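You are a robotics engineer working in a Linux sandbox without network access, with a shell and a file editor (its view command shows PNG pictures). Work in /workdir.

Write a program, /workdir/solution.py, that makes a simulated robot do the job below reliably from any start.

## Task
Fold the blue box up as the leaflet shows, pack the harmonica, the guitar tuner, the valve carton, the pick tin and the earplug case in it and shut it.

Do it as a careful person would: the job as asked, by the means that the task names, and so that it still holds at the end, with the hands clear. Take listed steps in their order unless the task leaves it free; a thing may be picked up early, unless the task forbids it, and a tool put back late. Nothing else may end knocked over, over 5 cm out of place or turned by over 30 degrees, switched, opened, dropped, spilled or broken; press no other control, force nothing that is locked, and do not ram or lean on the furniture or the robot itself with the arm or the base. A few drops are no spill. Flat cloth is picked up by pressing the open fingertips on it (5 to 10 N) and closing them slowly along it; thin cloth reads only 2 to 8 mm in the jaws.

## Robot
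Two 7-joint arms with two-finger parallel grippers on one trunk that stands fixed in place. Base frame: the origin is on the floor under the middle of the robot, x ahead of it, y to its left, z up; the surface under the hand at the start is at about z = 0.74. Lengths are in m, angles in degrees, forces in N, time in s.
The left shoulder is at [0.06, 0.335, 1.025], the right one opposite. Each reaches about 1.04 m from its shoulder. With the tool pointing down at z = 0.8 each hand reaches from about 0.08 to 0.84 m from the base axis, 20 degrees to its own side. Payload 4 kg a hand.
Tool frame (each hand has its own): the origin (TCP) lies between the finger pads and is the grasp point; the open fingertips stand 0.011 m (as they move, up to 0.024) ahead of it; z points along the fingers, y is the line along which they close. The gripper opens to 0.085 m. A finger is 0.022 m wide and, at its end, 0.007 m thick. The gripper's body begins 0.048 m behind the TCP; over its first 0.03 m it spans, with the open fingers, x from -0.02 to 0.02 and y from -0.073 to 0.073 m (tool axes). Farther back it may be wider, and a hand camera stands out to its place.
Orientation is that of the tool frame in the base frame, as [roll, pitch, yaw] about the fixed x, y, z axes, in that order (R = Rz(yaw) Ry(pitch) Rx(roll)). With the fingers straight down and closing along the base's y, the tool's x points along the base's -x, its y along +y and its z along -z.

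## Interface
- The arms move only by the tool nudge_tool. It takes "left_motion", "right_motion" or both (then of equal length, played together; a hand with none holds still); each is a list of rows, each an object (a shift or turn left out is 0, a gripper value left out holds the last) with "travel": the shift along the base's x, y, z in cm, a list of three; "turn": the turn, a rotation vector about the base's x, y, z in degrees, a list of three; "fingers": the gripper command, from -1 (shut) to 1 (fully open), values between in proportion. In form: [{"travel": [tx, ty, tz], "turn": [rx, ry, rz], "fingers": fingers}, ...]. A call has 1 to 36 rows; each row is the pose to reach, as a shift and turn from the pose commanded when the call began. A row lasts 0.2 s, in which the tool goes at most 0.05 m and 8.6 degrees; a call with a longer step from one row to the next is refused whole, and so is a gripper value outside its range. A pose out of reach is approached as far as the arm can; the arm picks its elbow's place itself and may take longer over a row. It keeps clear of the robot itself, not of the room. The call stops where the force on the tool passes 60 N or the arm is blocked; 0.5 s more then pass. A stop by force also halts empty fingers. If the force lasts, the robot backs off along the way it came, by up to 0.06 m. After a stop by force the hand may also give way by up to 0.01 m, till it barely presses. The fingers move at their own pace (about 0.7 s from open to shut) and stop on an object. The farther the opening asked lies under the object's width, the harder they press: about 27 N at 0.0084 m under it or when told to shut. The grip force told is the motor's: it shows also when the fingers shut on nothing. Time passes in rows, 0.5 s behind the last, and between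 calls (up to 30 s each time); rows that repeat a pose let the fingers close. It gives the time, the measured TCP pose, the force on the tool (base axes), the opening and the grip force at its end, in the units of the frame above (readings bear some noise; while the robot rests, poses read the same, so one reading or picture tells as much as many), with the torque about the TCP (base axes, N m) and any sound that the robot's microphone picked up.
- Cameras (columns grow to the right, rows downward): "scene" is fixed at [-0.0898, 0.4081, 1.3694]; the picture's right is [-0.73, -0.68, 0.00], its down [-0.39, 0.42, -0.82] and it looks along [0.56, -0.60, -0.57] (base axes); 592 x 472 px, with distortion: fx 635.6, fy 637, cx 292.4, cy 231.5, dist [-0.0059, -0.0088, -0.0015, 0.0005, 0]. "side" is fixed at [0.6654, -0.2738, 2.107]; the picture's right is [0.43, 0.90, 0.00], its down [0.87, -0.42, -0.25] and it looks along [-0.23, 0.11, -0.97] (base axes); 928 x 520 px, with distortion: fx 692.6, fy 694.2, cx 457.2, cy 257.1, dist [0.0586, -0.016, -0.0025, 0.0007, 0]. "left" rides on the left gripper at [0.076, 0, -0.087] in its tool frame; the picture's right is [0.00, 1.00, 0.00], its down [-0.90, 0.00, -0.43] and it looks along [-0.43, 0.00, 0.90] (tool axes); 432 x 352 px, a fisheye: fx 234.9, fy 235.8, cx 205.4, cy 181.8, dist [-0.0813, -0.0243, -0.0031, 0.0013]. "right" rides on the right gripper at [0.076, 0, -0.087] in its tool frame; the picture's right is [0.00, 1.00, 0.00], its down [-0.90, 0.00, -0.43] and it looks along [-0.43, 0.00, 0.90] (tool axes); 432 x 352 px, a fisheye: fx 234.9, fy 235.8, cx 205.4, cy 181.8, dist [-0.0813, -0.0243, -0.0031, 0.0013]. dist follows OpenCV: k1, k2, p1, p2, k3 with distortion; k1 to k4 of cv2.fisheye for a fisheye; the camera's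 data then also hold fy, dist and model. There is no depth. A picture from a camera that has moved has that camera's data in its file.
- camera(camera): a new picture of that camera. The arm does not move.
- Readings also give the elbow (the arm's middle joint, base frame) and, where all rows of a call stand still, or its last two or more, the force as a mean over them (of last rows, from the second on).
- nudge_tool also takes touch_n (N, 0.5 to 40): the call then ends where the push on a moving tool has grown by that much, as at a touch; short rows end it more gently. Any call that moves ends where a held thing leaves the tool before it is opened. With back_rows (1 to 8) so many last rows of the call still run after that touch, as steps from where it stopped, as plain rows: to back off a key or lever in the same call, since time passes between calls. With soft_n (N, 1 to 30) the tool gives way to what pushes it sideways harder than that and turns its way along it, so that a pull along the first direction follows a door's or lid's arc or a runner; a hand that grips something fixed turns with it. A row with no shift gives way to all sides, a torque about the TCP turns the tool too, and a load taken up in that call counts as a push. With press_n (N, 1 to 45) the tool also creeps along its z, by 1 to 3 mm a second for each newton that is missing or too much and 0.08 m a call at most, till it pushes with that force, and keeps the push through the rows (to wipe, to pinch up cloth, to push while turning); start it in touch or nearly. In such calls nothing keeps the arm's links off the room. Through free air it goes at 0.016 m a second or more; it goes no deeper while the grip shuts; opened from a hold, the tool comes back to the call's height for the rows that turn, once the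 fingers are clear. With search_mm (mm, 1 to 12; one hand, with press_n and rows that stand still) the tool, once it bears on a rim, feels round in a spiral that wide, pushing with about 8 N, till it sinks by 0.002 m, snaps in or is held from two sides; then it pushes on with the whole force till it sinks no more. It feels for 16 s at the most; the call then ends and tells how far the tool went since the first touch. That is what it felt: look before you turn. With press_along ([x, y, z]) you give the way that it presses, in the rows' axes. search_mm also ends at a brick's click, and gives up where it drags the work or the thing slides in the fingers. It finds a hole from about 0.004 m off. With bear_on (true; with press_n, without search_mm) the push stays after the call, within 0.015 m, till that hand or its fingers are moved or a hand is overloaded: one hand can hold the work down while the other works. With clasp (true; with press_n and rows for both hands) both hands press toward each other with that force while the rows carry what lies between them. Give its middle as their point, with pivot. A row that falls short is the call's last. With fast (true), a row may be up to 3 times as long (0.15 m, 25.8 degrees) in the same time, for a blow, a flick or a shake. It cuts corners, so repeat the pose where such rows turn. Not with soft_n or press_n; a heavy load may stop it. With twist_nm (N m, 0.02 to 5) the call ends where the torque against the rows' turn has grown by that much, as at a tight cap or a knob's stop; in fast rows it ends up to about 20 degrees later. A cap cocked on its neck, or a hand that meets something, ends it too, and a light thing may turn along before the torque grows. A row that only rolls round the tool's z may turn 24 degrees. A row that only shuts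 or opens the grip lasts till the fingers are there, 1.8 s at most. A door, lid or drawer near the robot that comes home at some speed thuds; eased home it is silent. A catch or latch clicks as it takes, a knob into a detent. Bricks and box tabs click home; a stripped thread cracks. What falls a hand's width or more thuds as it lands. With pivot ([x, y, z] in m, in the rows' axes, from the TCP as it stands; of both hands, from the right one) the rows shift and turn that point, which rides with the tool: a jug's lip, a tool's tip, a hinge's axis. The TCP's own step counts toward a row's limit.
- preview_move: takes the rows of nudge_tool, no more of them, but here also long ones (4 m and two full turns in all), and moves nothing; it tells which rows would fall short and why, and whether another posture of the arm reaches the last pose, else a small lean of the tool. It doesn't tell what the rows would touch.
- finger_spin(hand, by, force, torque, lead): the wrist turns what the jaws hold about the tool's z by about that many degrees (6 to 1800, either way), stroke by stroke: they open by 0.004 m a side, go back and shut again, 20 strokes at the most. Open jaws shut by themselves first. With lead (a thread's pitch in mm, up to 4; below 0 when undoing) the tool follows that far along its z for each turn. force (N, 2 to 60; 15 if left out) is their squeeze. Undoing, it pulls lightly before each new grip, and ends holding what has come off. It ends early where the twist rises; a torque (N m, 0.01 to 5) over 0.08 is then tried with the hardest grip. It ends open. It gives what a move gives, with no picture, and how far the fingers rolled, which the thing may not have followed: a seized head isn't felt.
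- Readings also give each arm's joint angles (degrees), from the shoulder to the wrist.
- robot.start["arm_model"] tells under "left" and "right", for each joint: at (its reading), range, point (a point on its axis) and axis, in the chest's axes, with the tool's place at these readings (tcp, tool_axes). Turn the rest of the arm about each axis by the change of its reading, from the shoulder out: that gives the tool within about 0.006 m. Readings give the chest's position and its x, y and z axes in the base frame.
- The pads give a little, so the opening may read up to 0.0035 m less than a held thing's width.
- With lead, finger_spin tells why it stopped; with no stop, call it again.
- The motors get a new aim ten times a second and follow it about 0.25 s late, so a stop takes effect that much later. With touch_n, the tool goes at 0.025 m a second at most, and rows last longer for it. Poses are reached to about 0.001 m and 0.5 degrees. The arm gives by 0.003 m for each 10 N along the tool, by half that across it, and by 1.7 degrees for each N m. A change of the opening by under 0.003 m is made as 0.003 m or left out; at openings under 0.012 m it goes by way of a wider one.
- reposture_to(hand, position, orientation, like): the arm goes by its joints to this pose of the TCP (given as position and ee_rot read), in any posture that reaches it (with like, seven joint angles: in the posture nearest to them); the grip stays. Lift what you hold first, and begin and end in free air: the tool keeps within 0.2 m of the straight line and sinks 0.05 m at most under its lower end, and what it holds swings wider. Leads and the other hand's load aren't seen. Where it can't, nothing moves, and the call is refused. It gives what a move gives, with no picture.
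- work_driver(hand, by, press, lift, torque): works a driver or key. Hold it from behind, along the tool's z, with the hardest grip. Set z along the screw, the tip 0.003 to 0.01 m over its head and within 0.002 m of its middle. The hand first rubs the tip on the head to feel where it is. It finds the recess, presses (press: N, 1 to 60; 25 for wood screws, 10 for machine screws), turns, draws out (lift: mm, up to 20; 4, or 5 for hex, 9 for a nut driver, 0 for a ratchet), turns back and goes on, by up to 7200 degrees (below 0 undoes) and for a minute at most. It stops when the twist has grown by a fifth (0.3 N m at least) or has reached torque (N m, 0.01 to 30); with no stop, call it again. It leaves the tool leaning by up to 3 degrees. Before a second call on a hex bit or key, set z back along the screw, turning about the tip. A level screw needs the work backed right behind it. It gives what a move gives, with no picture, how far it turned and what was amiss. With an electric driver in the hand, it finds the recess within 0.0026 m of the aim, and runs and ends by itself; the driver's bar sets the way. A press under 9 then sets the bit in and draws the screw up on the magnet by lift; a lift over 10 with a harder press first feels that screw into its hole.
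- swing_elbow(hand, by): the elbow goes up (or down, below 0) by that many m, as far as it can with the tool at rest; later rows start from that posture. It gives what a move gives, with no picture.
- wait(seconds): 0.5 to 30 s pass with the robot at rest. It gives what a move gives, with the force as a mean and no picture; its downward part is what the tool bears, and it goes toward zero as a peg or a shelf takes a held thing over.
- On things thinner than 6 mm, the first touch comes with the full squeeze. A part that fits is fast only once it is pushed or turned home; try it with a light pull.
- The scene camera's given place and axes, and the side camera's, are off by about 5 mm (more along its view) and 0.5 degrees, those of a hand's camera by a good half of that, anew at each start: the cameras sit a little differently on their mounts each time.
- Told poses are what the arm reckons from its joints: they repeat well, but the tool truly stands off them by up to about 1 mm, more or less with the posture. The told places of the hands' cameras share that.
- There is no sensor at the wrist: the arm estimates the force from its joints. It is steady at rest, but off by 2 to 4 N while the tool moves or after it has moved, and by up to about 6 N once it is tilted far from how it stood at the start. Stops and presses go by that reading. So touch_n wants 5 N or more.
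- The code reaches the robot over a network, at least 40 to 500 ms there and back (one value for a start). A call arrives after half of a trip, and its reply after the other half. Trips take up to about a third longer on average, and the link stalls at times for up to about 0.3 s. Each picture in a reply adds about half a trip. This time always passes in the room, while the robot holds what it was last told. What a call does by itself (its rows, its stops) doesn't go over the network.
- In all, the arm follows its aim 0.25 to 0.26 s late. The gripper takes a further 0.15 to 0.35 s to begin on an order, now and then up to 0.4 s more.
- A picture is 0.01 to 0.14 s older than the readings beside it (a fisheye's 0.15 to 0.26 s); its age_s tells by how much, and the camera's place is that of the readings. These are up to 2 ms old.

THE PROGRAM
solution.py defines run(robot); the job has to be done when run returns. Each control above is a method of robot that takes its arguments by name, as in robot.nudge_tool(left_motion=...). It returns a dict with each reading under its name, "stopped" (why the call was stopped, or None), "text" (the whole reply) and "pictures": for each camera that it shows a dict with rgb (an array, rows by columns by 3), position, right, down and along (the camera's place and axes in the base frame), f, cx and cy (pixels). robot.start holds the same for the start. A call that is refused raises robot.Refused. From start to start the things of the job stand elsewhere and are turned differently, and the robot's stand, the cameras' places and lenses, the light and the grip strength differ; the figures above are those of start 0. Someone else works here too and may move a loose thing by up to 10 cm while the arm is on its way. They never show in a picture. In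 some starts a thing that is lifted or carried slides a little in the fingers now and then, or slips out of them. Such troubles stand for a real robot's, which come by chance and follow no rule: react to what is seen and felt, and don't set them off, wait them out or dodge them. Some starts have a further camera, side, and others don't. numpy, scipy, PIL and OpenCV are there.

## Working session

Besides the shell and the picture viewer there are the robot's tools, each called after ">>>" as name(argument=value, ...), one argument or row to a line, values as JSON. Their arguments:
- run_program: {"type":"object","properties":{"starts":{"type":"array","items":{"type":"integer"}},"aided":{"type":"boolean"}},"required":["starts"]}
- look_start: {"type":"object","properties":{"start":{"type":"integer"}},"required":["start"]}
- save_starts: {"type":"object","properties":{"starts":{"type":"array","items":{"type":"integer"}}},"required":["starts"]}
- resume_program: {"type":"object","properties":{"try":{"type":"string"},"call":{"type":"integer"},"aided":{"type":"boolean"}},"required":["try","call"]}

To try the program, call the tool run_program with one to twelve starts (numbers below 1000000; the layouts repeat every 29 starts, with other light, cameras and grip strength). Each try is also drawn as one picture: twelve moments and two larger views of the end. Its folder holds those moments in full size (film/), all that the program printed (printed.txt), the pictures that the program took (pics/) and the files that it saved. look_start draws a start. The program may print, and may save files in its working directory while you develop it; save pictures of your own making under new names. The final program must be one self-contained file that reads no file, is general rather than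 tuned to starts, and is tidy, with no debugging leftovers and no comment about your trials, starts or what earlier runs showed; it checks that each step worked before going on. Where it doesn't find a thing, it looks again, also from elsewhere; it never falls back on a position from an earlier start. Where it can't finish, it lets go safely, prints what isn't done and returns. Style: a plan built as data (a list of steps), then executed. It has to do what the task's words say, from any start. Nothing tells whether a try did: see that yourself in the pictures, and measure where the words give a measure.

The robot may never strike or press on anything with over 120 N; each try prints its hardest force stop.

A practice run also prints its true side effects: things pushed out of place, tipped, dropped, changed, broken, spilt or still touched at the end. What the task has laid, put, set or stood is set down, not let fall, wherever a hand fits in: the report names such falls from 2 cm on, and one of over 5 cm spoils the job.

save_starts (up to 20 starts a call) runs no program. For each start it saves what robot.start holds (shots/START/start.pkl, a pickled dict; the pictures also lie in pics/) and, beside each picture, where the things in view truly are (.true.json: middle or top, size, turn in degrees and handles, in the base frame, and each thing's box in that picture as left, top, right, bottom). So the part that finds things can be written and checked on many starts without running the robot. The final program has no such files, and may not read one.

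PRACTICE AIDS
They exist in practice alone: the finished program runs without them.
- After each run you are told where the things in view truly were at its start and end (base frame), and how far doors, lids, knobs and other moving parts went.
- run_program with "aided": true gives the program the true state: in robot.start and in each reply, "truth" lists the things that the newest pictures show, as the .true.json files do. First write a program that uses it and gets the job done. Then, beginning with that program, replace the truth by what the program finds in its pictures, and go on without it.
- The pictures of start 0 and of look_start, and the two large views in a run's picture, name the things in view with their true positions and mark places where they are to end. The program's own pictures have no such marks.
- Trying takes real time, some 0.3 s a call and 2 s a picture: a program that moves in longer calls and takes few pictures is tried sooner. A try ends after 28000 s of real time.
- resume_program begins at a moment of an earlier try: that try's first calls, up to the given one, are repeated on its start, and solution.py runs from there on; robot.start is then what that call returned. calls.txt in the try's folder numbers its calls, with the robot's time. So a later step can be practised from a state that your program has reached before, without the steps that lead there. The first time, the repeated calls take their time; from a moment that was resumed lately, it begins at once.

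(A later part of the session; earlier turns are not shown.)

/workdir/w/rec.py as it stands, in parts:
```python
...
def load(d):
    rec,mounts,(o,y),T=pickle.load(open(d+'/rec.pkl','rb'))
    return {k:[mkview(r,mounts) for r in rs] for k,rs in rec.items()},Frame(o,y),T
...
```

View /workdir/w/a.png

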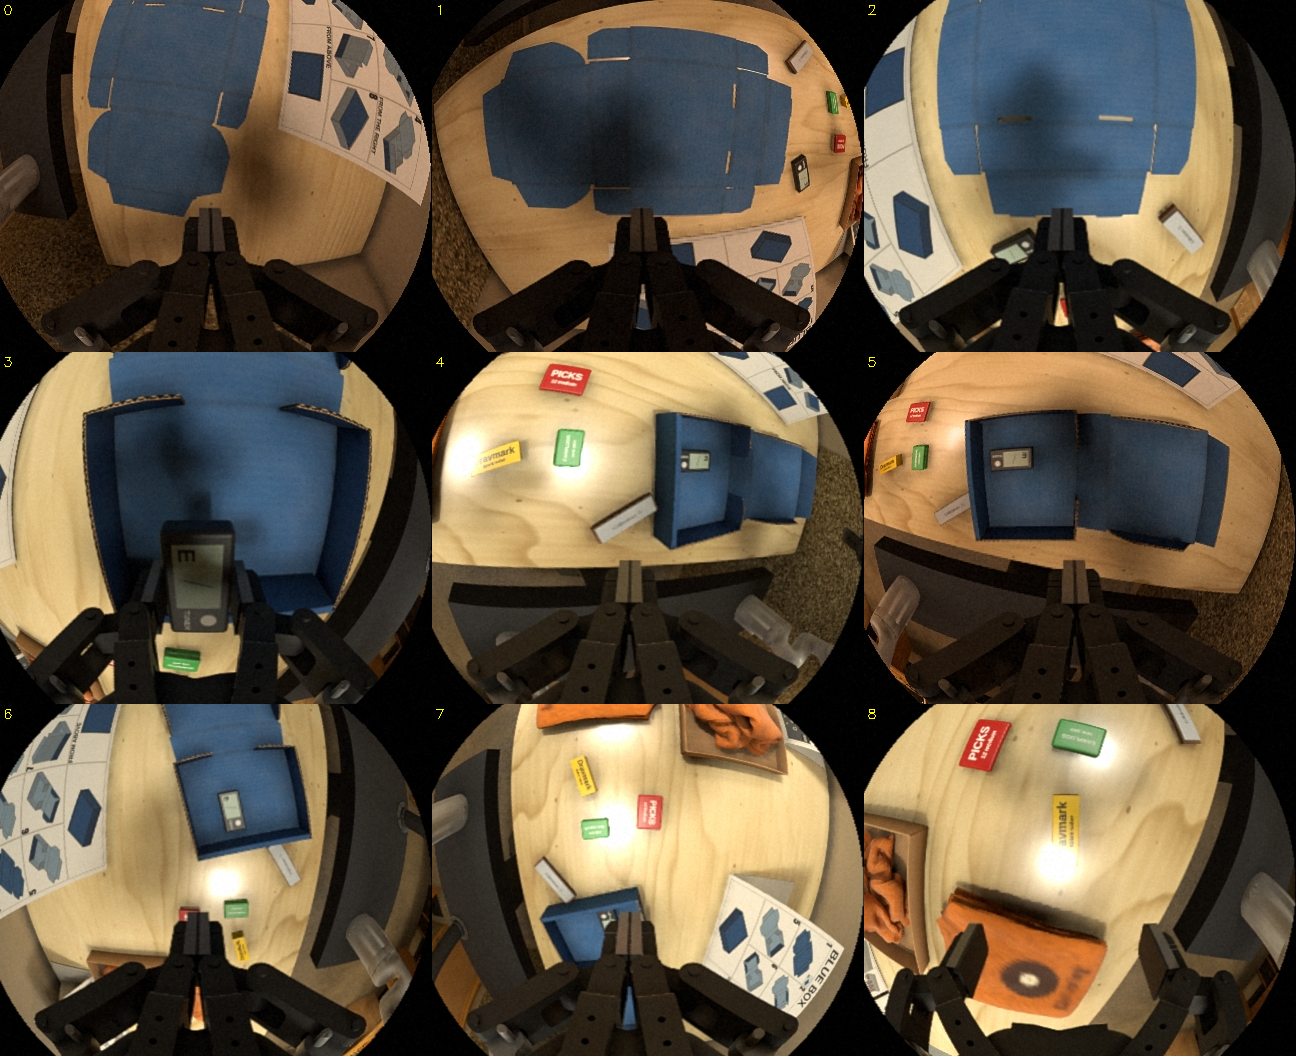

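```bash
cd /workdir/w; python3 - <<'E'
import pickle,numpy as np,glob
np.set_printoptions(precision=0,suppress=True,linewidth=200)
L=pickle.load(open('/workdir/runs/058_start113/log.pkl','rb'))
for name,kw,o,aims in L[:60]:
    if 'left_motion' in kw: print(np.array(o['left_position'])*1000,np.array(o['left_joint angles']),np.array(o['left_elbow'])*1000,np.array(o['left_ee_rot']))
for r in sorted(glob.glob('/workdir/runs/05[68]_*')):
    L=pickle.load(open(r+'/log.pkl','rb')); t=r[-8:]
    for h in ('left','right'):
        J=np.array([o[h+'_joint angles'] for n,kw,o,a in L]); t+=f" {h[0]}: j3 {J[:,2].min():.0f}..{J[:,2].max():.0f} j5 {J[:,4].min():.0f}..{J[:,4].max():.0f} j6 {J[:,5].min():.0f}..{J[:,5].max():.0f} j7 {J[:,6].min():.0f}..{J[:,6].max():.0f}"
    print(t)
E
```

```text
[ 370. -230.  983.] [ 46.  53. -48.  46.  38.  88.  93.] [ 300.   97. 1280.] [-176.    1. -171.]
[ 361. -199.  893.] [ 47.  51. -30.  61.  24.  73.   6.] [ 286.   94. 1290.] [-180.   -0.  -81.]
[ 361. -203.  953.] [  65.   46.   10.   54.   -7.   80. -156.] [ 195.   58. 1316.] [180.  -0.  99.]
[ 354. -241.  983.] [ 59.  49. -10.  42.   7.  86. -75.] [ 227.   58. 1299.] [178.  -1.   9.]
[337. -88. 962.] [ 32.  20. -21. 107.  -9.  33. -54.] [ 181.  261. 1422.] [155.  -0.   9.]
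[ 212. -316.  770.] [ 85.  51.  14.  99.  64. -11.  24.] [  94.    4. 1289.] [-145.    2. -170.]
[ 212. -316.  766.] [ 86.  52.  15.  99.  63. -12.  25.] [  91.    1. 1285.] [-145.    2. -170.]
[ 220. -315.  762.] [ 83.  52.  15.  99.  64. -15.  26.] [ 104.    0. 1282.] [-144.    0. -172.]
[ 231. -312.  791.] [76. 48.  4. 98. 82. -7. 13.] [ 142.   28. 1306.] [-145.    1. -171.]
[ 213. -314.  791.] [81. 48.  8. 99. 75. -6. 16.] [ 112.   21. 1306.] [-145.    2. -170.]
[ 213. -316.  766.] [ 86.  52.  16.  99.  66. -12.  21.] [  87.   -0. 1285.] [-145.    2. -170.]
[ 223. -314.  762.] [ 86.  52.  18.  99.  65. -15.  23.] [  91.   -3. 1280.] [-144.    1. -170.]
[ 246. -310.  798.] [78. 48.  9. 98. 91. -9.  3.] [ 132.   27. 1308.] [-145.    1. -170.]
[ 305. -304.  789.] [ 71.  50.   8.  95.  90. -13.   9.] [ 171.   28. 1296.] [-144.    2. -170.]
[ 252. -310.  825.] [ 82.  45.  16.  97. 103. -14. -11.] [ 109.   35. 1320.] [-145.    2. -170.]
[332. -99. 957.] [ 102.   38.   80.  109.  113.  -63. -176.] [  18.   71. 1354.] [155.  -5.   1.]
[333. -98. 957.] [ 101.   38.   81.  109.  112.  -65. -175.] [  19.   67. 1351.] [155.  -4.   1.]
[333. -99. 957.] [ 101.   38.   81.  109.  112.  -65. -175.] [  19.   67. 1351.] [155.  -4.   1.]
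[381. -20. 962.] [  85.   36.   78.  108.  116.  -73. -165.] [  93.   82. 1364.] [155.   0.   0.]
[ 364. -183.  879.] [  99.   63.   86.  101.   90.  -75. -176.] [  15.  -45. 1210.] [155.  -7.   2.]
[380. -21. 963.] [  87.   47.   93.  109.  108.  -88. -159.] [  86.   19. 1307.] [154.  -0.   0.]
[ 363. -188.  876.] [  98.   62.   83.  100.   91.  -72. -176.] [  16.  -41. 1218.] [154.  -7.   2.]
_start10 l: j3 -57..8 j5 -33..50 j6 6..94 j7 -119..138 r: j3 -45..52 j5 -71..22 j6 10..91 j7 -102..172
_start14 l: j3 -70..-9 j5 -8..49 j6 26..87 j7 -87..155 r: j3 -61..15 j5 -25..23 j6 49..83 j7 -83..175
_start20 l: j3 -59..107 j5 -135..56 j6 -28..85 j7 -137..127 r: j3 -49..19 j5 -101..47 j6 9..83 j7 -113..154
_start23 l: j3 -54..26 j5 -86..49 j6 1..92 j7 -124..129 r: j3 -45..48 j5 -74..26 j6 2..89 j7 -110..163
_start24 l: j3 -76..-6 j5 -3..61 j6 -0..93 j7 -125..130 r: j3 -81..26 j5 -38..68 j6 10..93 j7 -118..175
_start26 l: j3 -48..10 j5 -9..42 j6 33..92 j7 -156..94 r: j3 -90..-10 j5 2..34 j6 46..91 j7 -93..172
_start27 l: j3 -56..14 j5 -61..53 j6 -6..83 j7 -143..124 r: j3 -45..36 j5 -76..30 j6 7..90 j7 -105..167
6_start6 l: j3 -56..46 j5 -89..51 j6 -3..82 j7 -128..128 r: j3 -45..42 j5 -73..30 j6 4..90 j7 -113..162
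start101 l: j3 -70..6 j5 -40..95 j6 -20..86 j7 -96..154 r: j3 -62..40 j5 -73..44 j6 7..81 j7 -93..175
start113 l: j3 -48..93 j5 -9..116 j6 -88..88 j7 -176..93 r: j3 -74..-9 j5 1..53 j6 8..86 j7 -93..173
_start87 l: j3 -56..0 j5 -29..55 j6 -1..92 j7 -114..134 r: j3 -70..2 j5 -33..64 j6 2..95 j7 -129..144
_start89 l: j3 -55..14 j5 -50..59 j6 2..90 j7 -143..130 r: j3 -57..12 j5 -50..54 j6 4..88 j7 -112..165
_start90 l: j3 -69..-3 j5 -16..56 j6 -1..89 j7 -119..133 r: j3 -61..50 j5 -72..41 j6 5..88 j7 -114..168
_start91 l: j3 -56..7 j5 -47..54 j6 0..90 j7 -110..132 r: j3 -64..1 j5 -44..60 j6 7..94 j7 -136..142
_start92 l: j3 -56..17 j5 -94..54 j6 -2..90 j7 -109..133 r: j3 -64..0 j5 -45..60 j6 8..92 j7 -137..141
_start94 l: j3 -53..25 j5 -90..50 j6 1..89 j7 -121..128 r: j3 -69..52 j5 -75..40 j6 2..83 j7 -120..163
_start95 l: j3 -57..94 j5 -116..49 j6 -9..112 j7 -115..124 r: j3 -72..13 j5 -79..44 j6 6..87 j7 -135..147
_start96 l: j3 -61..7 j5 -39..56 j6 -2..92 j7 -108..135 r: j3 -67..-0 j5 -35..63 j6 3..92 j7 -141..144
_start98 l: j3 -56..10 j5 -47..49 j6 0..90 j7 -140..132 r: j3 -53..42 j5 -64..33 j6 4..82 j7 -104..166
_start99 l: j3 -54..10 j5 -52..53 j6 4..94 j7 -129..132 r: j3 -56..31 j5 -70..40 j6 5..87 j7 -124..154
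```

```bash
cd /workdir/w; cat > t16.py <<'E'
import pickle,numpy as np,glob,sys,re
np.set_printoptions(precision=0,suppress=True,linewidth=200)
def steps(r):
    L=pickle.load(open(f'/workdir/runs/{r}/log.pkl','rb')); st=[]; k=0
    for l in open(f'/workdir/runs/{r}/log.txt'):
        if l.startswith('-- '): k=int(l.split()[1])
        elif re.match(r'\d+ ',l): st.append(k)
    return list(zip(st,L))
if __name__=='__main__':
  for r in sys.argv[2:]:
    h=sys.argv[1]; S=steps(r); out=[]
    for k in range(28):
        J=np.array([e[2][h+'_joint angles'] for s,e in S if s==k])
        if len(J) and (J[:,5].min()<8 or abs(J[:,4]).max()>70 or abs(J[:,2]).max()>70): j=J[np.argmin(J[:,5])]; out.append(f"{k}: j6 {j[5]:.0f} j3 {J[np.argmax(abs(J[:,2])),2]:.0f} j5 {J[np.argmax(abs(J[:,4])),4]:.0f} end {J[-1][[2,4,5]]}")
    print(r,' | '.join(out))
E
python3 t16.py left 056_start20 058_start95 058_start94 058_start92 056_start6 058_start101 058_start87;  python3 t16.py right 058_start94 056_start20 058_start87
```

```text
056_start20 3: j6 -12 j3 -33 j5 -26 end [-33. -25.  44.] | 5: j6 -4 j3 -29 j5 -20 end [-29. -20.  49.] | 6: j6 -4 j3 -30 j5 -20 end [-30. -19.  49.] | 15: j6 7 j3 -53 j5 -27 end [-11. -27.  52.] | 21: j6 -28 j3 -49 j5 -31 end [-13. -29.  33.] | 26: j6 32 j3 107 j5 -57 end [106. -42.  42.] | 27: j6 25 j3 28 j5 -135 end [ 28. -28.  33.]
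058_start95 3: j6 -9 j3 -24 j5 -25 end [-22. -25.  48.] | 5: j6 -8 j3 -24 j5 -25 end [-22. -25.  48.] | 6: j6 -9 j3 -24 j5 -25 end [-22. -25.  48.] | 11: j6 6 j3 -28 j5 -25 end [-23. -25.  48.] | 15: j6 -0 j3 -53 j5 -56 end [ 19. -37.  53.] | 21: j6 40 j3 23 j5 -116 end [ 22. -35.  50.] | 23: j6 44 j3 94 j5 -64 end [ 78. -37.  57.]
058_start94 3: j6 1 j3 -25 j5 -20 end [-25. -19.  46.] | 5: j6 1 j3 -25 j5 -19 end [-24. -19.  46.] | 6: j6 1 j3 -26 j5 -19 end [-26. -18.  46.] | 15: j6 4 j3 -50 j5 -28 end [ -7. -28.  48.] | 21: j6 8 j3 -36 j5 -50 end [ -8. -28.  50.] | 27: j6 28 j3 -28 j5 -90 end [  6. -34.  52.]
058_start92 3: j6 -2 j3 -27 j5 -20 end [-27. -19.  44.] | 5: j6 -2 j3 -27 j5 -20 end [-26. -20.  44.] | 6: j6 -2 j3 -29 j5 -20 end [-29. -18.  44.] | 15: j6 -1 j3 -52 j5 -28 end [ -7. -28.  47.] | 21: j6 8 j3 -35 j5 -48 end [ -7. -28.  48.] | 27: j6 22 j3 -34 j5 -94 end [  4. -32.  50.]
056_start6 3: j6 -3 j3 -29 j5 -20 end [-29. -19.  44.] | 5: j6 1 j3 -28 j5 -17 end [-28. -17.  46.] | 6: j6 1 j3 -28 j5 -17 end [-28. -17.  46.] | 15: j6 4 j3 -51 j5 -61 end [ 15. -37.  53.] | 21: j6 32 j3 18 j5 -89 end [ 18. -37.  57.] | 27: j6 27 j3 -30 j5 -82 end [  1. -31.  53.]
058_start101 1: j6 13 j3 -25 j5 95 end [-14.  -7.  27.] | 3: j6 -8 j3 -37 j5 -21 end [-37. -20.  37.] | 5: j6 5 j3 -29 j5 -9 end [-29.  -9.  35.] | 6: j6 5 j3 -30 j5 -9 end [-30.  -9.  36.] | 15: j6 0 j3 -52 j5 -25 end [-13. -25.  46.] | 21: j6 -6 j3 -43 j5 -35 end [-16. -26.  41.] | 27: j6 -20 j3 -66 j5 -40 end [-18. -25.  41.]
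058_start87 3: j6 -1 j3 -34 j5 -15 end [-34. -15.  44.] | 5: j6 7 j3 -31 j5 -11 end [-31. -11.  48.] | 6: j6 7 j3 -32 j5 -11 end [-32. -10.  48.] | 21: j6 7 j3 -38 j5 -29 end [-20. -21.  47.] | 27: j6 1 j3 -56 j5 -23 end [-29. -16.  46.]
058_start94 6: j6 2 j3 10 j5 -17 end [ 9. -3. 65.] | 15: j6 31 j3 24 j5 -75 end [16. -5. 66.] | 19: j6 7 j3 22 j5 -26 end [22. -8. 67.]
056_start20 15: j6 9 j3 -33 j5 -101 end [-16.   4.  64.]
058_start87 0: j6 56 j3 -70 j5 35 end [-33.  11.  65.] | 6: j6 2 j3 -45 j5 42 end [-45.  18.  68.]
```

```bash
cd /workdir/w; wc -l m*.py; cat m1_rig.py
```

```text
  313 m1_rig.py
  323 m2_vision.py
   84 m3_things.py
  215 m4_job.py
  246 m5_fold.py
  116 m6_pack.py
   95 m7_plan.py
   15 mont.py
 1407 total
"""Folds a roll-end mailer box from its flat blank, packs five things in it and shuts it.

Lengths are in mm and angles in degrees. The box frame has its origin on the table under
the middle of the box's floor, x toward the near side wall, y toward the lid and z up.
"""
import cv2
import numpy as np
from scipy.optimize import least_squares
from scipy.spatial.transform import Rotation

LEFT, RIGHT = "left", "right"
HANDS = (LEFT, RIGHT)
OTHER = {LEFT: RIGHT, RIGHT: LEFT}
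X, Y, Z = np.eye(3)


class Failed(Exception):
    """A step could not be done."""


def vec(*values):
    return np.array(values, float)


def unit(v):
    return np.asarray(v, float) / np.linalg.norm(v)


def sin(degrees):
    return np.sin(np.radians(degrees))


def cos(degrees):
    return np.cos(np.radians(degrees))


def wrap(degrees, period=360.0):
    return (degrees + period / 2) % period - period / 2


def turn(axis, degrees):
    return Rotation.from_rotvec(unit(axis) * np.radians(degrees)).as_matrix()


def rotvec(matrix):
    return Rotation.from_matrix(matrix).as_rotvec(degrees=True)


def from_rotvec(degrees):
    return Rotation.from_rotvec(degrees, degrees=True).as_matrix()


def upright(x_axis, lean=(0, 0)):
    """Tool axes for fingers that point down, the wrist leaning by the given (x, y) degrees."""
    x_axis = unit(x_axis)
    axes = np.column_stack([x_axis, np.cross(-Z, x_axis), -Z])
    return from_rotvec(np.cross(Z, vec(lean[0], lean[1], 0))) @ axes


def heading_and_lean(axes):
    """The inverse of upright."""
    up = -axes[:, 2]
    lean = up[:2] / max(np.linalg.norm(up[:2]), 1e-9) * np.degrees(np.arccos(np.clip(up[2], -1, 1)))
    x_axis = from_rotvec(-np.cross(Z, vec(*lean, 0))) @ axes[:, 0]
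    return np.degrees(np.arctan2(x_axis[1], x_axis[0])), lean


class Frame:
    """A place and heading on the table."""

    def __init__(self, origin, yaw):
        self.origin, self.yaw, self.axes = vec(*origin), float(yaw), turn(Z, yaw)

    def world(self, points):
        return np.asarray(points, float) @ self.axes.T + self.origin

    def local(self, points):
        return (np.asarray(points, float) - self.origin) @ self.axes

    def moved(self, shift, yaw=0.0):
        return Frame(self.world(vec(shift[0], shift[1], 0)), self.yaw + yaw)


# ---------------------------------------------------------------------------- the robot

FULL_OPENING = 85.0
FINGER_HALF_WIDTH = 11.0
FINGER_THICKNESS = 7.0
TIP_TO_WRIST = 333.0
CAMERA_FROM_TIP = vec(76, 0, -111)
# The wrist's least and greatest distance from its shoulder, and its least distance from the other upper arm.
EASY_REACH = (256.0, 708.0, 190.0)
FULL_REACH = (249.0, 725.0, 165.0)
ELBOW_ROOM = 110.0
JOINT_GIVE = vec(1.07, 1.07, 1.07, 1.07, 1.5, 1.5, 1.5)  # mrad for each N m
SLACK_ROLL = {LEFT: -15.0, RIGHT: 18.0}  # the tool's heading, against the arm's, with the last joint centred


def tip_ahead(opening):
    """How far the fingertips stand ahead of the TCP."""
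    return np.sqrt(57.5 ** 2 - (opening / 2 - 5.6) ** 2) - 33.0


class Arm:
    """One arm's commanded pose, last readings and kinematics, in the base frame."""

    def __init__(self, name, start):
        self.name = name
        self.model, self.chest = start["arm_model"][name], vec(*start["chest position"])
        self.shoulder = (self.chest + self.model["point"][1]) * 1000
        self.other_upper_arm = self.shoulder * (1, -1, 1) + X * 110
        self.read(start)
        self.aim_tcp, self.aim_axes, self.aim_opening = self.tcp, self.axes, min(self.opening, FULL_OPENING)

    def read(self, reply):
        self.tcp = vec(*reply[self.name + "_position"]) * 1000
        self.axes = Rotation.from_euler("xyz", reply[self.name + "_ee_rot"], degrees=True).as_matrix()
        self.force = vec(*reply[self.name + "_force"])
        self.opening = reply[self.name + "_grip_width"] * 1000
        self.joints = vec(*reply[self.name + "_joint angles"])
        self.elbow = vec(*reply[self.name + "_elbow"]) * 1000

    @property
    def tip(self):
        return self.tcp + self.axes[:, 2] * tip_ahead(self.opening)

    @property
    def aim_tip(self):
        return self.aim_tcp + self.aim_axes[:, 2] * tip_ahead(self.aim_opening)

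    def finger_balls(self):
        """Balls (x, y, z, radius) that cover the fingers."""
        half, ahead = self.opening / 2, tip_ahead(self.opening)
        links = ((half + 3, ahead - 6, 14), (half + 5, ahead - 22, 17), (half + 14, ahead - 42, 21),
                 (half / 2 + 36, -35, 22), (half / 4 + 50, -54, 20), (25, -55, 32))
        return [vec(*self.tcp + self.axes @ (0, side * y, z), radius) for side in (1, -1) for y, z, radius in links]

    def balls(self):
        """Balls that cover the arm from the fingertips to the elbow."""
        body = ((0, -90, 58), (76, -100, 40), (0, -145, 65), (0, -200, 75), (0, -255, 80))
        forearm = np.linspace(self.tip - self.axes[:, 2] * TIP_TO_WRIST, self.elbow, 7)
        return (self.finger_balls() + [vec(*self.tcp + self.axes @ (x, 0, z), radius) for x, z, radius in body]
                + [vec(*point, 85) for point in forearm])

    def chain(self, joints):
        """At these joint angles: the elbow's place, and how each joint shifts (in m) and turns the tool."""
        points, axes = np.vstack([self.model["point"], self.model["tcp"]]), np.array(self.model["axis"], float)
        for k, angle in enumerate(joints - self.model["at"]):
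            spin = turn(axes[k], angle)
            points[k + 1:] = points[k] + (points[k + 1:] - points[k]) @ spin.T
            axes[k + 1:] = axes[k + 1:] @ spin.T
        return (self.chest + points[3]) * 1000, np.cross(axes, points[-1] - points[:-1]), axes

    def give(self, force):
        """How far the fingertip yields to a force on it, in the arm's present posture."""
        levers, along = self.chain(self.joints)[1], self.axes[:, 2]
        return levers.T @ (JOINT_GIVE * (levers @ force)) + 0.11 * force + 0.2 * along * (along @ force)

    def elbow_path(self, rows):
        """Where the elbow will be after each row, since the arm turns its joints no more than it must."""
        joints, tcp, axes, path = self.joints, self.aim_tcp, self.aim_axes, []
        for new_tcp, new_axes, _ in rows:
            change = np.concatenate([(new_tcp - tcp) / 1000, np.radians(rotvec(new_axes @ axes.T))])
            joints = joints + np.degrees(change @ np.linalg.pinv(np.hstack(self.chain(joints)[1:]), 0.02))
            tcp, axes = new_tcp, new_axes
            path.append(self.chain(joints)[0])

    def elbow_out(self):
        """How far the elbow stands to the right of the upright plane through shoulder and wrist."""
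        out = self.tip - self.axes[:, 2] * TIP_TO_WRIST - self.shoulder
        return (self.elbow - self.shoulder) @ unit(np.cross(out, Z))

    def stretch(self, tips, axes):
        """The distance from the shoulder to the wrist."""
        return np.linalg.norm(tips - axes[:, 2] * TIP_TO_WRIST - self.shoulder, axis=-1)

    def overreach(self, tips, axes, reach=EASY_REACH):
        """By how much the wrist would be out of its bounds, at the worst of the points."""
        stretches = self.stretch(tips, axes)
        gaps = np.linalg.norm((tips - axes[:, 2] * TIP_TO_WRIST - self.other_upper_arm)[..., :2], axis=-1)
        return np.max(np.abs(stretches - np.clip(stretches, *reach[:2])) + np.maximum(reach[2] - gaps, 0))

    def slack_heading(self, tip, axes):
        out = tip - axes[:, 2] * TIP_TO_WRIST - self.shoulder
        return np.degrees(np.arctan2(out[1], out[0])) + SLACK_ROLL[self.name]

    def roll(self, tip, axes):
        """About how far the last joint stands off the middle of its range."""
        return wrap(heading_and_lean(axes)[0] - self.slack_heading(tip, axes))

    def within_reach(self, tips, axes, about=None, reach=EASY_REACH):
        """The given tool axes, tilted (about an axis, if one is given) no more than the wrist needs at these points."""
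        if not self.overreach(tips, axes, reach):
            return axes
        about = np.cross(Z, np.atleast_2d(tips).mean(axis=0) - self.shoulder) if about is None else about
        return min((turn(about, sign * angle) @ axes for angle in range(0, 41) for sign in (1, -1)),
                   key=lambda option: self.overreach(tips, option, reach))

    def viewpoint(self, target, x_axis, height):
        """The pose from which the hand's camera sees the target clear of the fingers, from that far above."""
        about = np.cross(Z, target - self.shoulder)
        for angle in range(0, -61, -2):
            axes = turn(about, angle) @ upright(x_axis)
            tip = target + axes @ (vec(0.2 * height, 0, -height) - CAMERA_FROM_TIP)
            if self.stretch(tip, axes) < EASY_REACH[1] - 15:
                break
        return tip, self.within_reach(tip, axes)

    def halfway(self, first, second):
        """The pose between two others by which the last joint keeps off its stop."""
        lean = (heading_and_lean(first[1])[1] + heading_and_lean(second[1])[1]) / 2
        a, b = (self.slack_heading(*pose) + self.roll(*pose) for pose in (first, second))
        tip, middle = (first[0] + second[0]) / 2, (a + b) / 2
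        return tip, self.within_reach(tip, upright(vec(cos(middle), sin(middle), 0), lean))


class Rig:
    """Moves the fingertips along paths. A waypoint is (tip, tool axes, opening); None keeps a value."""

    def __init__(self, robot):
        self.robot = robot
        self.arms = {name: Arm(name, robot.start) for name in HANDS}
        self.mounts = {name: np.zeros(7) for name in HANDS}
        self.sounds = []
        right = self.arms[RIGHT]
        self.wall = min(right.elbow[1] - 25, right.shoulder[1] - 90) - ELBOW_ROOM  # its y, a safe guess until it is seen

    def call(self, control, **arguments):
        reply = getattr(self.robot, control)(**arguments)
        if LEFT + "_position" in reply:
            for arm in self.arms.values():
                arm.read(reply)
        self.sounds += [line for line in reply["text"].splitlines() if line.startswith("heard")]
        return reply

    def wait(self, seconds):
        self.call("wait", seconds=seconds)

    def view(self, hand):
        """A picture from that hand's camera, once the arm has come to rest."""
        self.wait(0.5)
        picture = self.robot.camera(camera=hand)["pictures"][hand]
        return View(picture, self.mounts[hand], self.arms[hand].finger_balls() + self.arms[OTHER[hand]].balls())

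    def reposture(self, hand, tip, axes, like):
        arm = self.arms[hand]
        tcp = tip - axes[:, 2] * tip_ahead(arm.aim_opening)
        self.call("reposture_to", hand=hand, position=(tcp / 1000).tolist(), like=list(like),
                  orientation=Rotation.from_matrix(axes).as_euler("xyz", degrees=True).tolist())
        arm.aim_tcp, arm.aim_axes = arm.tcp, arm.axes

    def rows(self, hand, path, step):
        arm = self.arms[hand]
        tcp, axes, opening = arm.aim_tcp, arm.aim_axes, arm.aim_opening
        rows = []
        for waypoint in path:
            tip, new_axes, new_opening = (list(waypoint) + [None, None])[:3]
            opening = opening if new_opening is None else new_opening
            ahead = tip_ahead(opening)
            start = tcp + axes[:, 2] * ahead
            tip = start if tip is None else tip
            new_axes = arm.within_reach(tip, axes if new_axes is None else new_axes, reach=FULL_REACH)
            spin = rotvec(new_axes @ axes.T)
            length = np.linalg.norm(tip - start) + np.radians(np.linalg.norm(spin)) * ahead
            count = max(1, int(np.ceil(max(length / step, np.linalg.norm(spin) / 8.0))))
            for part in np.arange(1, count + 1) / count:
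                row_axes = from_rotvec(spin * part) @ axes
                rows.append((start + (tip - start) * part - row_axes[:, 2] * ahead, row_axes, opening))
            tcp, axes = rows[-1][:2]
        return rows

    def rows_clear_of_wall(self, rows):
        """Swings the right elbow up if these rows would bring it near the wall. Returns how many to play next."""
        arm = self.arms[RIGHT]

        def too_near():
            return np.flatnonzero(arm.elbow_path(rows)[:, 1] < self.wall + ELBOW_ROOM)
        near = too_near()
        if len(near) and arm.elbow_out() > 40:
            self.call("swing_elbow", hand=RIGHT, by=0.2)
            near = too_near()
        return max(near[0], 2) if len(near) else len(rows)

    def move(self, paths, step=45.0, **options):
        """Plays the hands' paths together. Returns why the motion stopped early, or None."""
        rows = {hand: self.rows(hand, path, step) for hand, path in paths.items()}
        count, first = max(map(len, rows.values())), 0
        while first < count:
            parts = {hand: [r[min(k, len(r) - 1)] for k in range(first, min(first + 36, count))]
                     for hand, r in rows.items()}
            length = self.rows_clear_of_wall(parts[RIGHT]) if RIGHT in parts else 36
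            parts, first = {hand: part[:length] for hand, part in parts.items()}, first + length
            motions = {hand + "_motion": [self.row(self.arms[hand], *row) for row in part]
                       for hand, part in parts.items()}
            reply = self.call("nudge_tool", **motions, **options)
            stopped = reply["stopped"] or ("out of reach" if "out of reach" in reply["text"] else None)
            for hand, part in parts.items():
                arm = self.arms[hand]
                arm.aim_tcp, arm.aim_axes, arm.aim_opening = part[-1]
            if stopped:
                for hand, arm in self.arms.items():
                    if reply["stopped"] or hand + " hand out of reach" in reply["text"]:
                        arm.aim_tcp, arm.aim_axes = arm.tcp, arm.axes
                return stopped
        return None

    @staticmethod
    def row(arm, tcp, axes, opening):
        return {"travel": ((tcp - arm.aim_tcp) / 10).tolist(),
                "turn": rotvec(axes @ arm.aim_axes.T).tolist(),
                "fingers": float(np.clip(2 * opening / FULL_OPENING - 1, -1, 1))}
```

```bash
cd /workdir/w; cat m2_vision.py
```

```text
# ---------------------------------------------------------------------------- the box as a model

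TABLE = 740.0
BOARD = 3.2


class Panel:
    """One panel of the blank. Its outline and crease are given as they lie in the flat blank."""

    def __init__(self, parent, hinge, out, corners):
        self.parent, self.hinge, self.out = parent, vec(*hinge, BOARD / 2), vec(*out, 0)
        self.corners = vec(*corners)
        ends = np.roll(self.corners, -1, axis=0)
        self.outline = np.vstack([np.linspace(a, b, int(np.linalg.norm(b - a) // 14) + 1, endpoint=False)
                                  for a, b in zip(self.corners, ends)])

    def on_crease(self, points):
        return np.abs((points - self.hinge[:2]) @ self.out[:2]) < (0.01 if self.parent else 0)

    def holds(self, points):
        """Which of the flat points lie within the outline, which is convex."""
        sides = np.roll(self.corners, -1, axis=0) - self.corners
        offsets = points[:, None] - self.corners
        turns = sides[:, 0] * offsets[..., 1] - sides[:, 1] * offsets[..., 0]
        return (turns > 0).all(axis=1) | (turns < 0).all(axis=1)


def mirrored(half):
    return list(half) + [(-x, y) for x, y in half[::-1]]


def blank_panels():
    panels = {
        "floor": Panel(None, (0, 0), (0, 0), mirrored([(96.6, -81.6), (96.6, 81.6)])),
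        "front wall": Panel("floor", (0, -81.6), (0, -1), mirrored([(98.2, -81.6), (98.2, -134.6)])),
        "wall top": Panel("front wall", (0, -134.6), (0, -1), mirrored([(93, -134.6), (93, -141.4)])),
        "inner wall": Panel("wall top", (0, -141.4), (0, -1), mirrored([(92.5, -141.4), (90, -192.8)])),
        "back wall": Panel("floor", (0, 81.6), (0, 1), mirrored([(96, 81.6), (96, 134.8)])),
        "lid": Panel("back wall", (0, 134.8), (0, 1), mirrored([(92, 134.8), (92, 288)])),
        "flap": Panel("lid", (0, 288), (0, 1), mirrored([(87, 288), (75, 332.5)]))}
    for name, sx in (("near", 1), ("far", -1)):
        def at(*corners):
            return [(sx * x, y) for x, y in corners]
        side = name + " side"
        panels[side] = Panel("floor", (sx * 96.6, 0), (sx, 0), at((96.6, -78.2), (149.6, -78.2), (149.6, 78.2), (96.6, 78.2)))
        for end, sy in (("front", -1), ("back", 1)):
            ear = [(x, sy * y) for x, y in ((99.8, 78.2), (148, 78.2), (148, 119), (138.5, 137), (99.8, 137))]
            panels[f"{name} {end} ear"] = Panel(side, (0, sy * 78.2), (0, sy), at(*ear))
        panels[name + " wing"] = Panel("lid", (sx * 92, 0), (sx, 0), at(
            (92, 141), (101, 145), (113, 155), (125, 170), (137, 190), (137, 263), (92, 279)))
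    return panels


PANELS = blank_panels()
SLOTS = vec(*[[(sx * x, y, BOARD) for x, y in ((35, -77), (71.5, -77), (71.5, -72.4), (35, -72.4))] for sx in (1, -1)])


def cut_edges(name):
    """Which stretches of a panel's outline are cut, and show brown, and not creased."""
    starts = PANELS[name].outline
    ends = np.roll(starts, -1, axis=0)
    creases = [panel for other, panel in PANELS.items() if name in (other, panel.parent)]
    return ~np.any([panel.on_crease(starts) & panel.on_crease(ends) for panel in creases], axis=0)


CUT = {name: cut_edges(name) for name in PANELS}


def place_panels(frame, angles):
    """Each panel's rotation and shift from the flat blank into the base frame."""
    places = {}
    for name, panel in PANELS.items():
        axes, shift = places.get(panel.parent, (frame.axes, frame.origin))
        if angles.get(name):
            fold = turn(np.cross(panel.out, Z), angles[name])
            axes, shift = axes @ fold, shift + axes @ (panel.hinge - fold @ panel.hinge)
        places[name] = axes, shift
    return places


# ---------------------------------------------------------------------------- seeing

MOUNT_DOUBT = vec(3, 3, 3, 0.3, 0.3, 0.3, 0.5)
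WOOD = (0.15, -0.35)  # log(red / green) and log(blue / green) of the table top


def ramp(values, zero, one):
    return np.clip((values - zero) / (one - zero), 0, 1).astype(np.float32)


class View:
    """A hand camera's picture.

    The mount holds what the camera's told place is off by (shift, turn), and how far blur moves edges.
    The blockers are balls (x, y, z, radius) that cover the robot's own arms.
    """

    def __init__(self, picture, mount, blockers):
        self.rgb = np.asarray(picture["rgb"], np.float32)
        self.lens = {key: picture[key] for key in ("f", "fy", "cx", "cy", "dist")}
        self.told = vec(*picture["position"]) * 1000, np.column_stack([picture[k] for k in ("right", "down", "along")])
        self.mount = mount
        reds, blues = self.rgb[..., 0], self.rgb[..., 2]
        self.blue = np.clip(((blues - reds) / (blues + reds + 12) - 0.03) / 0.36 + 0.5, 0, 1)
        self.clear = self.unblocked(blockers)
        self.logs = np.log(self.rgb + 8)
        redness, blueness = self.logs[..., 0] - self.logs[..., 1], self.logs[..., 2] - self.logs[..., 1]
        warm = self.clear & (abs(reds - 165) < 75) & (np.hypot(redness - WOOD[0], blueness - WOOD[1]) < 0.15)
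        wood = (np.median(redness[warm]), np.median(blueness[warm])) if warm.sum() > 2000 else WOOD
        self.hue = np.float32(redness - wood[0]), np.float32(blueness - wood[1])
        self.wood = self.near_hue(0, 0, 0.15) * ramp(reds, 85, 115)
        self.bare = np.maximum(self.near_hue(0, 0, 0.17) * ramp(reds, 25, 45), ramp(reds, 215, 240))

    def near_hue(self, redness, blueness, spread):
        return ramp(np.hypot(self.hue[0] - redness, self.hue[1] - blueness), 1.3 * spread, 0.7 * spread)

    def place(self):
        position, axes = self.told
        return position + axes @ self.mount[:3], axes @ from_rotvec(self.mount[3:6])

    def spread(self, angle):
        return angle * np.polyval(list(self.lens["dist"])[::-1] + [1.0], angle ** 2)

    def project(self, points):
        position, axes = self.place()
        local = (points - position) @ axes
        off = np.maximum(np.hypot(local[..., 0], local[..., 1]), 1e-9)
        scale = self.spread(np.minimum(np.arctan2(off, local[..., 2]), 1.3)) / off
        lens = self.lens
        return local[..., :2] * scale[..., None] * (lens["f"], lens["fy"]) + (lens["cx"], lens["cy"])

    def unblocked(self, blockers):
        lens, (position, axes) = self.lens, self.place()
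        rows, columns = np.indices(self.blue.shape)
        flat = np.dstack([(columns - lens["cx"]) / lens["f"], (rows - lens["cy"]) / lens["fy"]])
        off = np.maximum(np.linalg.norm(flat, axis=2), 1e-9)
        angle = np.interp(off, self.spread(np.linspace(0, 1.3, 99)), np.linspace(0, 1.3, 99))
        rays = np.dstack([flat * (np.sin(angle) / off)[..., None], np.cos(angle)]) @ axes.T
        clear = (angle < 1.08) & (rows > 1) & (columns > 1) & (rows < rows.max() - 1) & (columns < columns.max() - 1)
        for ball in blockers:
            toward_ball = ball[:3] - position
            clear &= rays @ toward_ball < np.sqrt(max(toward_ball @ toward_ball - ball[3] ** 2, 1.0))
        return clear

    def ignore(self, balls):
        self.clear &= self.unblocked(balls)

    def sample(self, image, points):
        """The image's values at points of the room, and whether each point is in sight."""
        pixels = self.project(points).astype(np.float32)
        return (cv2.remap(image, pixels, None, cv2.INTER_LINEAR),
                cv2.remap(self.clear.astype(np.uint8), pixels, None, cv2.INTER_NEAREST) > 0)

    def rims(self, frame, angles):
        """The stretches of each panel's cut edges that this camera sees."""
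        eye, places, seen = self.place()[0], place_panels(frame, angles), {}
        for name, (axes, shift) in places.items():
            starts = PANELS[name].outline
            ends = np.roll(starts, -1, axis=0)
            middles, outward = (starts + ends) / 2, (ends - starts) @ [[0, -1], [1, 0]]
            outward *= np.sign(np.sum(outward * (middles - starts.mean(axis=0)), axis=1))[:, None]
            facing = np.sum(outward * (((eye - shift) @ axes)[:2] - middles), axis=1) > 0
            rolled_in = name.endswith("front ear") and angles.get("wall top", 0) > 60
            index = np.flatnonzero(CUT[name] & facing & (not rolled_in))
            points = np.column_stack([middles[index], np.full(len(index), BOARD / 2)]) @ axes.T + shift
            for other, (other_axes, other_shift) in places.items():
                if other != name and len(index):
                    near, far = (eye - other_shift) @ other_axes, (points - other_shift) @ other_axes
                    face = BOARD if near[2] > BOARD / 2 else 0.0
                    with np.errstate(all="ignore"):
                        part = (face - near[2]) / (far[:, 2] - near[2])
                        hidden = (part > 0) & (part < 1) & PANELS[other].holds((near + part[:, None] * (far - near))[:, :2])
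                    index, points = index[~hidden], points[~hidden]
            seen[name] = index
        return seen

    def drawn(self, frame, angles, rims=None, fine=3):
        """How blue each pixel would be if the box stood so."""
        rims = self.rims(frame, angles) if rims is None else rims
        canvas, eye, brown = np.zeros(np.multiply(self.blue.shape, fine), np.uint8), self.place()[0], []

        def pixels(points):
            return np.rint(((self.project(points) + 0.5) * fine - 0.5) * 16).astype(np.int32)
        for name, (axes, shift) in place_panels(frame, angles).items():
            flat = PANELS[name].outline @ axes[:, :2].T + shift
            faces = pixels(np.stack([flat, flat + axes[:, 2] * BOARD]))
            ends = np.roll(faces, -1, axis=1)
            edges = np.stack([faces[0], ends[0], ends[1], faces[1]], axis=1)
            for polygon in [faces[int((eye - shift) @ axes[:, 2] > BOARD / 2)], *edges[~CUT[name]]]:
                cv2.fillPoly(canvas, [polygon], 255, shift=4)
            brown += list(edges[rims[name]])
        if angles.get("front wall", 0) < 20:
            brown += list(pixels(frame.world(SLOTS)))
        for polygon in brown:
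            cv2.fillPoly(canvas, [polygon], 0, shift=4)
        share = cv2.resize(canvas, self.blue.shape[::-1], interpolation=cv2.INTER_AREA).astype(np.float32) / 255
        share = cv2.GaussianBlur(share, (0, 0), 0.9)
        return share / (share + np.float32(np.exp(self.mount[6])) * (1 - share))

    def misfit(self, frame, angles):
        return float(np.sum(np.square(self.drawn(frame, angles) - self.blue)[self.clear]))

    def outline_error(self, frame, angles):
        """The share of the pixels along the drawn outline that have the wrong colour."""
        drawn = self.drawn(frame, angles)
        band = self.clear & (cv2.morphologyEx(np.uint8(drawn > 0.5), cv2.MORPH_GRADIENT, np.ones((9, 9))) > 0)
        return float(np.abs(drawn - self.blue)[band].mean()) if band.sum() > 500 else 1.0


FINE = (4, 2, 1, 0.5, 0.5)  # blurs in pixels, for one round of a fit each
COARSE = (16, 12, 12, 8, 8, *FINE)


def fit_box(views, frame, angles, free=(), mounts=(), blurs=FINE):
    """Adjusts the box's place, the free creases' angles and the given mounts until drawing and pictures agree."""
    angles = dict(angles)
    steps = np.concatenate([vec(0.6, 0.6, 0.25), np.full(len(free), 1.0)] + [MOUNT_DOUBT / 3] * len(mounts))
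    doubts = np.concatenate([vec(50, 50, 20), np.full(len(free), 5.0)] + [MOUNT_DOUBT] * len(mounts))
    values = np.concatenate([vec(*frame.origin[:2], frame.yaw), [angles.get(name, 0.0) for name in free], *mounts])
    expected = np.where(np.arange(len(values)) < 3 + len(free), values, 0.0)

    def adopt(values):
        angles.update(zip(free, values[3:].tolist()))
        for k, mount in enumerate(mounts):
            mount[:] = values[3 + len(free) + 7 * k:][:7]
        return Frame((values[0], values[1], TABLE), values[2])

    for blur in blurs:
        normal, pull = np.diag(doubts ** -2), (expected - values) / doubts ** 2
        for view in views:
            rims = view.rims(adopt(values), angles)
            mask = view.clear.astype(np.float32)

            def gap(values):
                return cv2.GaussianBlur((view.drawn(adopt(values), angles, rims) - view.blue) * mask, (0, 0), blur)
            middle = gap(values)
            weight = (mask * 0.05 / (1 + np.square(middle / 0.3)) ** 2).ravel()
            slopes = np.zeros((len(values), middle.size), np.float32)
            for k, step in enumerate(np.diag(steps)):
                if k < 3 + len(free) or mounts[(k - 3 - len(free)) // 7] is view.mount:
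                    slopes[k] = (gap(values + step) - gap(values - step)).ravel() / (2 * steps[k])
            normal += (slopes * weight) @ slopes.T
            pull -= slopes @ (weight * middle.ravel())
        values = values + np.linalg.solve(normal, pull)
    return adopt(values), angles


def scan_creases(views, frame, guesses, names):
    """The angles that suit the pictures best, found by swinging the named creases from each first guess.

    The first two creases are also swung together.
    """
    def misfit(angles):
        return sum(view.misfit(frame, angles) for view in views)
    if len(names) > 1:
        pairs = [{**guesses[-1], names[0]: a, names[1]: b} for a in range(0, 97, 12) for b in range(0, 97, 12)]
        guesses = guesses + [min(pairs, key=misfit)]
    results = []
    for angles in guesses:
        for name in names[::-1]:
            angles = min([angles] + [{**angles, name: float(angle)} for angle in range(0, 121, 8)], key=misfit)
        results.append(angles)
    return min(results, key=misfit)


CELL = 4.0
GRID = np.dstack(np.meshgrid(np.arange(40, 1000, CELL), np.arange(-800, 600, CELL), [TABLE], indexing="ij"))


def search_box(views, angles, yaws):
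    """The box's rough place: where its outline from above best covers what is blue on the table."""
    samples = [view.sample(view.blue, GRID) for view in views]
    blue = sum((2 * value - 1) * seen for value, seen in samples) / np.maximum(sum(seen for _, seen in samples), 1)
    best, reach = (-np.inf, None), 95
    for yaw in yaws:
        shape = np.zeros((2 * reach + 1, 2 * reach + 1), np.float32)
        for name, (axes, shift) in place_panels(Frame((0, 0, 0), yaw), angles).items():
            corners = (PANELS[name].corners @ axes[:, :2].T + shift)[:, 1::-1] / CELL + reach
            cv2.fillPoly(shape, [np.rint(corners).astype(np.int32)], 1.0)
        shape = 2 * shape - cv2.dilate(shape, np.ones((13, 13)))
        scores = cv2.filter2D(blue.astype(np.float32), -1, shape, borderType=cv2.BORDER_CONSTANT)
        cell = np.unravel_index(np.argmax(scores), scores.shape)
        if scores[cell] > best[0]:
            best = scores[cell], Frame(GRID[cell], yaw)
    return best[1]


def map_table(views, frame):
    """For each cell of the grid, how far it is from being bare table (0 to 1). The flat blank counts as bare."""
    samples = [view.sample(view.wood, GRID) for view in views]
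    wood = sum(value * seen for value, seen in samples) / np.maximum(sum(seen for _, seen in samples), 1)
    flat = frame.local(GRID).reshape(-1, 3)[:, :2]
    blank = np.any([panel.holds(flat) for panel in PANELS.values()], axis=0).reshape(wood.shape)
    bare = (wood > 0.4) | (cv2.dilate(np.uint8(blank), np.ones((7, 7))) > 0)
    return cv2.GaussianBlur(cv2.morphologyEx(np.float32(~bare), cv2.MORPH_OPEN, np.ones((5, 5))), (0, 0), 1.0)


def table_end(obstacles, frame):
    """The y at which the bare table ends on the robot's right, where the wall stands."""
    row, column = np.rint((frame.world(Y * 200) - GRID[0, 0])[:2] / CELL).astype(int)
    covered = obstacles[row - 25:row + 26, :column].mean(axis=0) > 0.6
    return GRID[0, np.flatnonzero(covered).max(initial=0), 1]


def best_place(obstacles, zones, strain, present):
    """The place for the box that best keeps its zones (x0, x1, y0, y1, weight) on bare table and the strain low.

    The present place is kept if it is nearly as good.
    """
    spots = [np.dstack(np.meshgrid(np.arange(x0, x1 + 1, 6), np.arange(y0, y1 + 1, 6), [0])).reshape(-1, 3)
             for x0, x1, y0, y1, _ in zones]
    points, weights = np.vstack(spots), np.repeat([zone[4] for zone in zones], list(map(len, spots)))

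    def cost(frame):
        cells = np.rint((frame.world(points) - GRID[0, 0])[:, :2] / CELL).astype(int)
        rows, columns = np.clip(cells, 0, np.subtract(obstacles.shape, 1)).T
        return obstacles[rows, columns] @ weights + strain(frame)
    best = min((Frame((x, y, TABLE), yaw) for x in range(320, 620, 15) for y in range(-360, 0, 15)
                for yaw in range(168, 205, 6)), key=cost)
    best = min((best.moved((x, y), yaw) for x in range(-12, 13, 4) for y in range(-12, 13, 4) for yaw in (-3, 0, 3)), key=cost)
    return present if cost(present) < cost(best) + 0.8 else best
```

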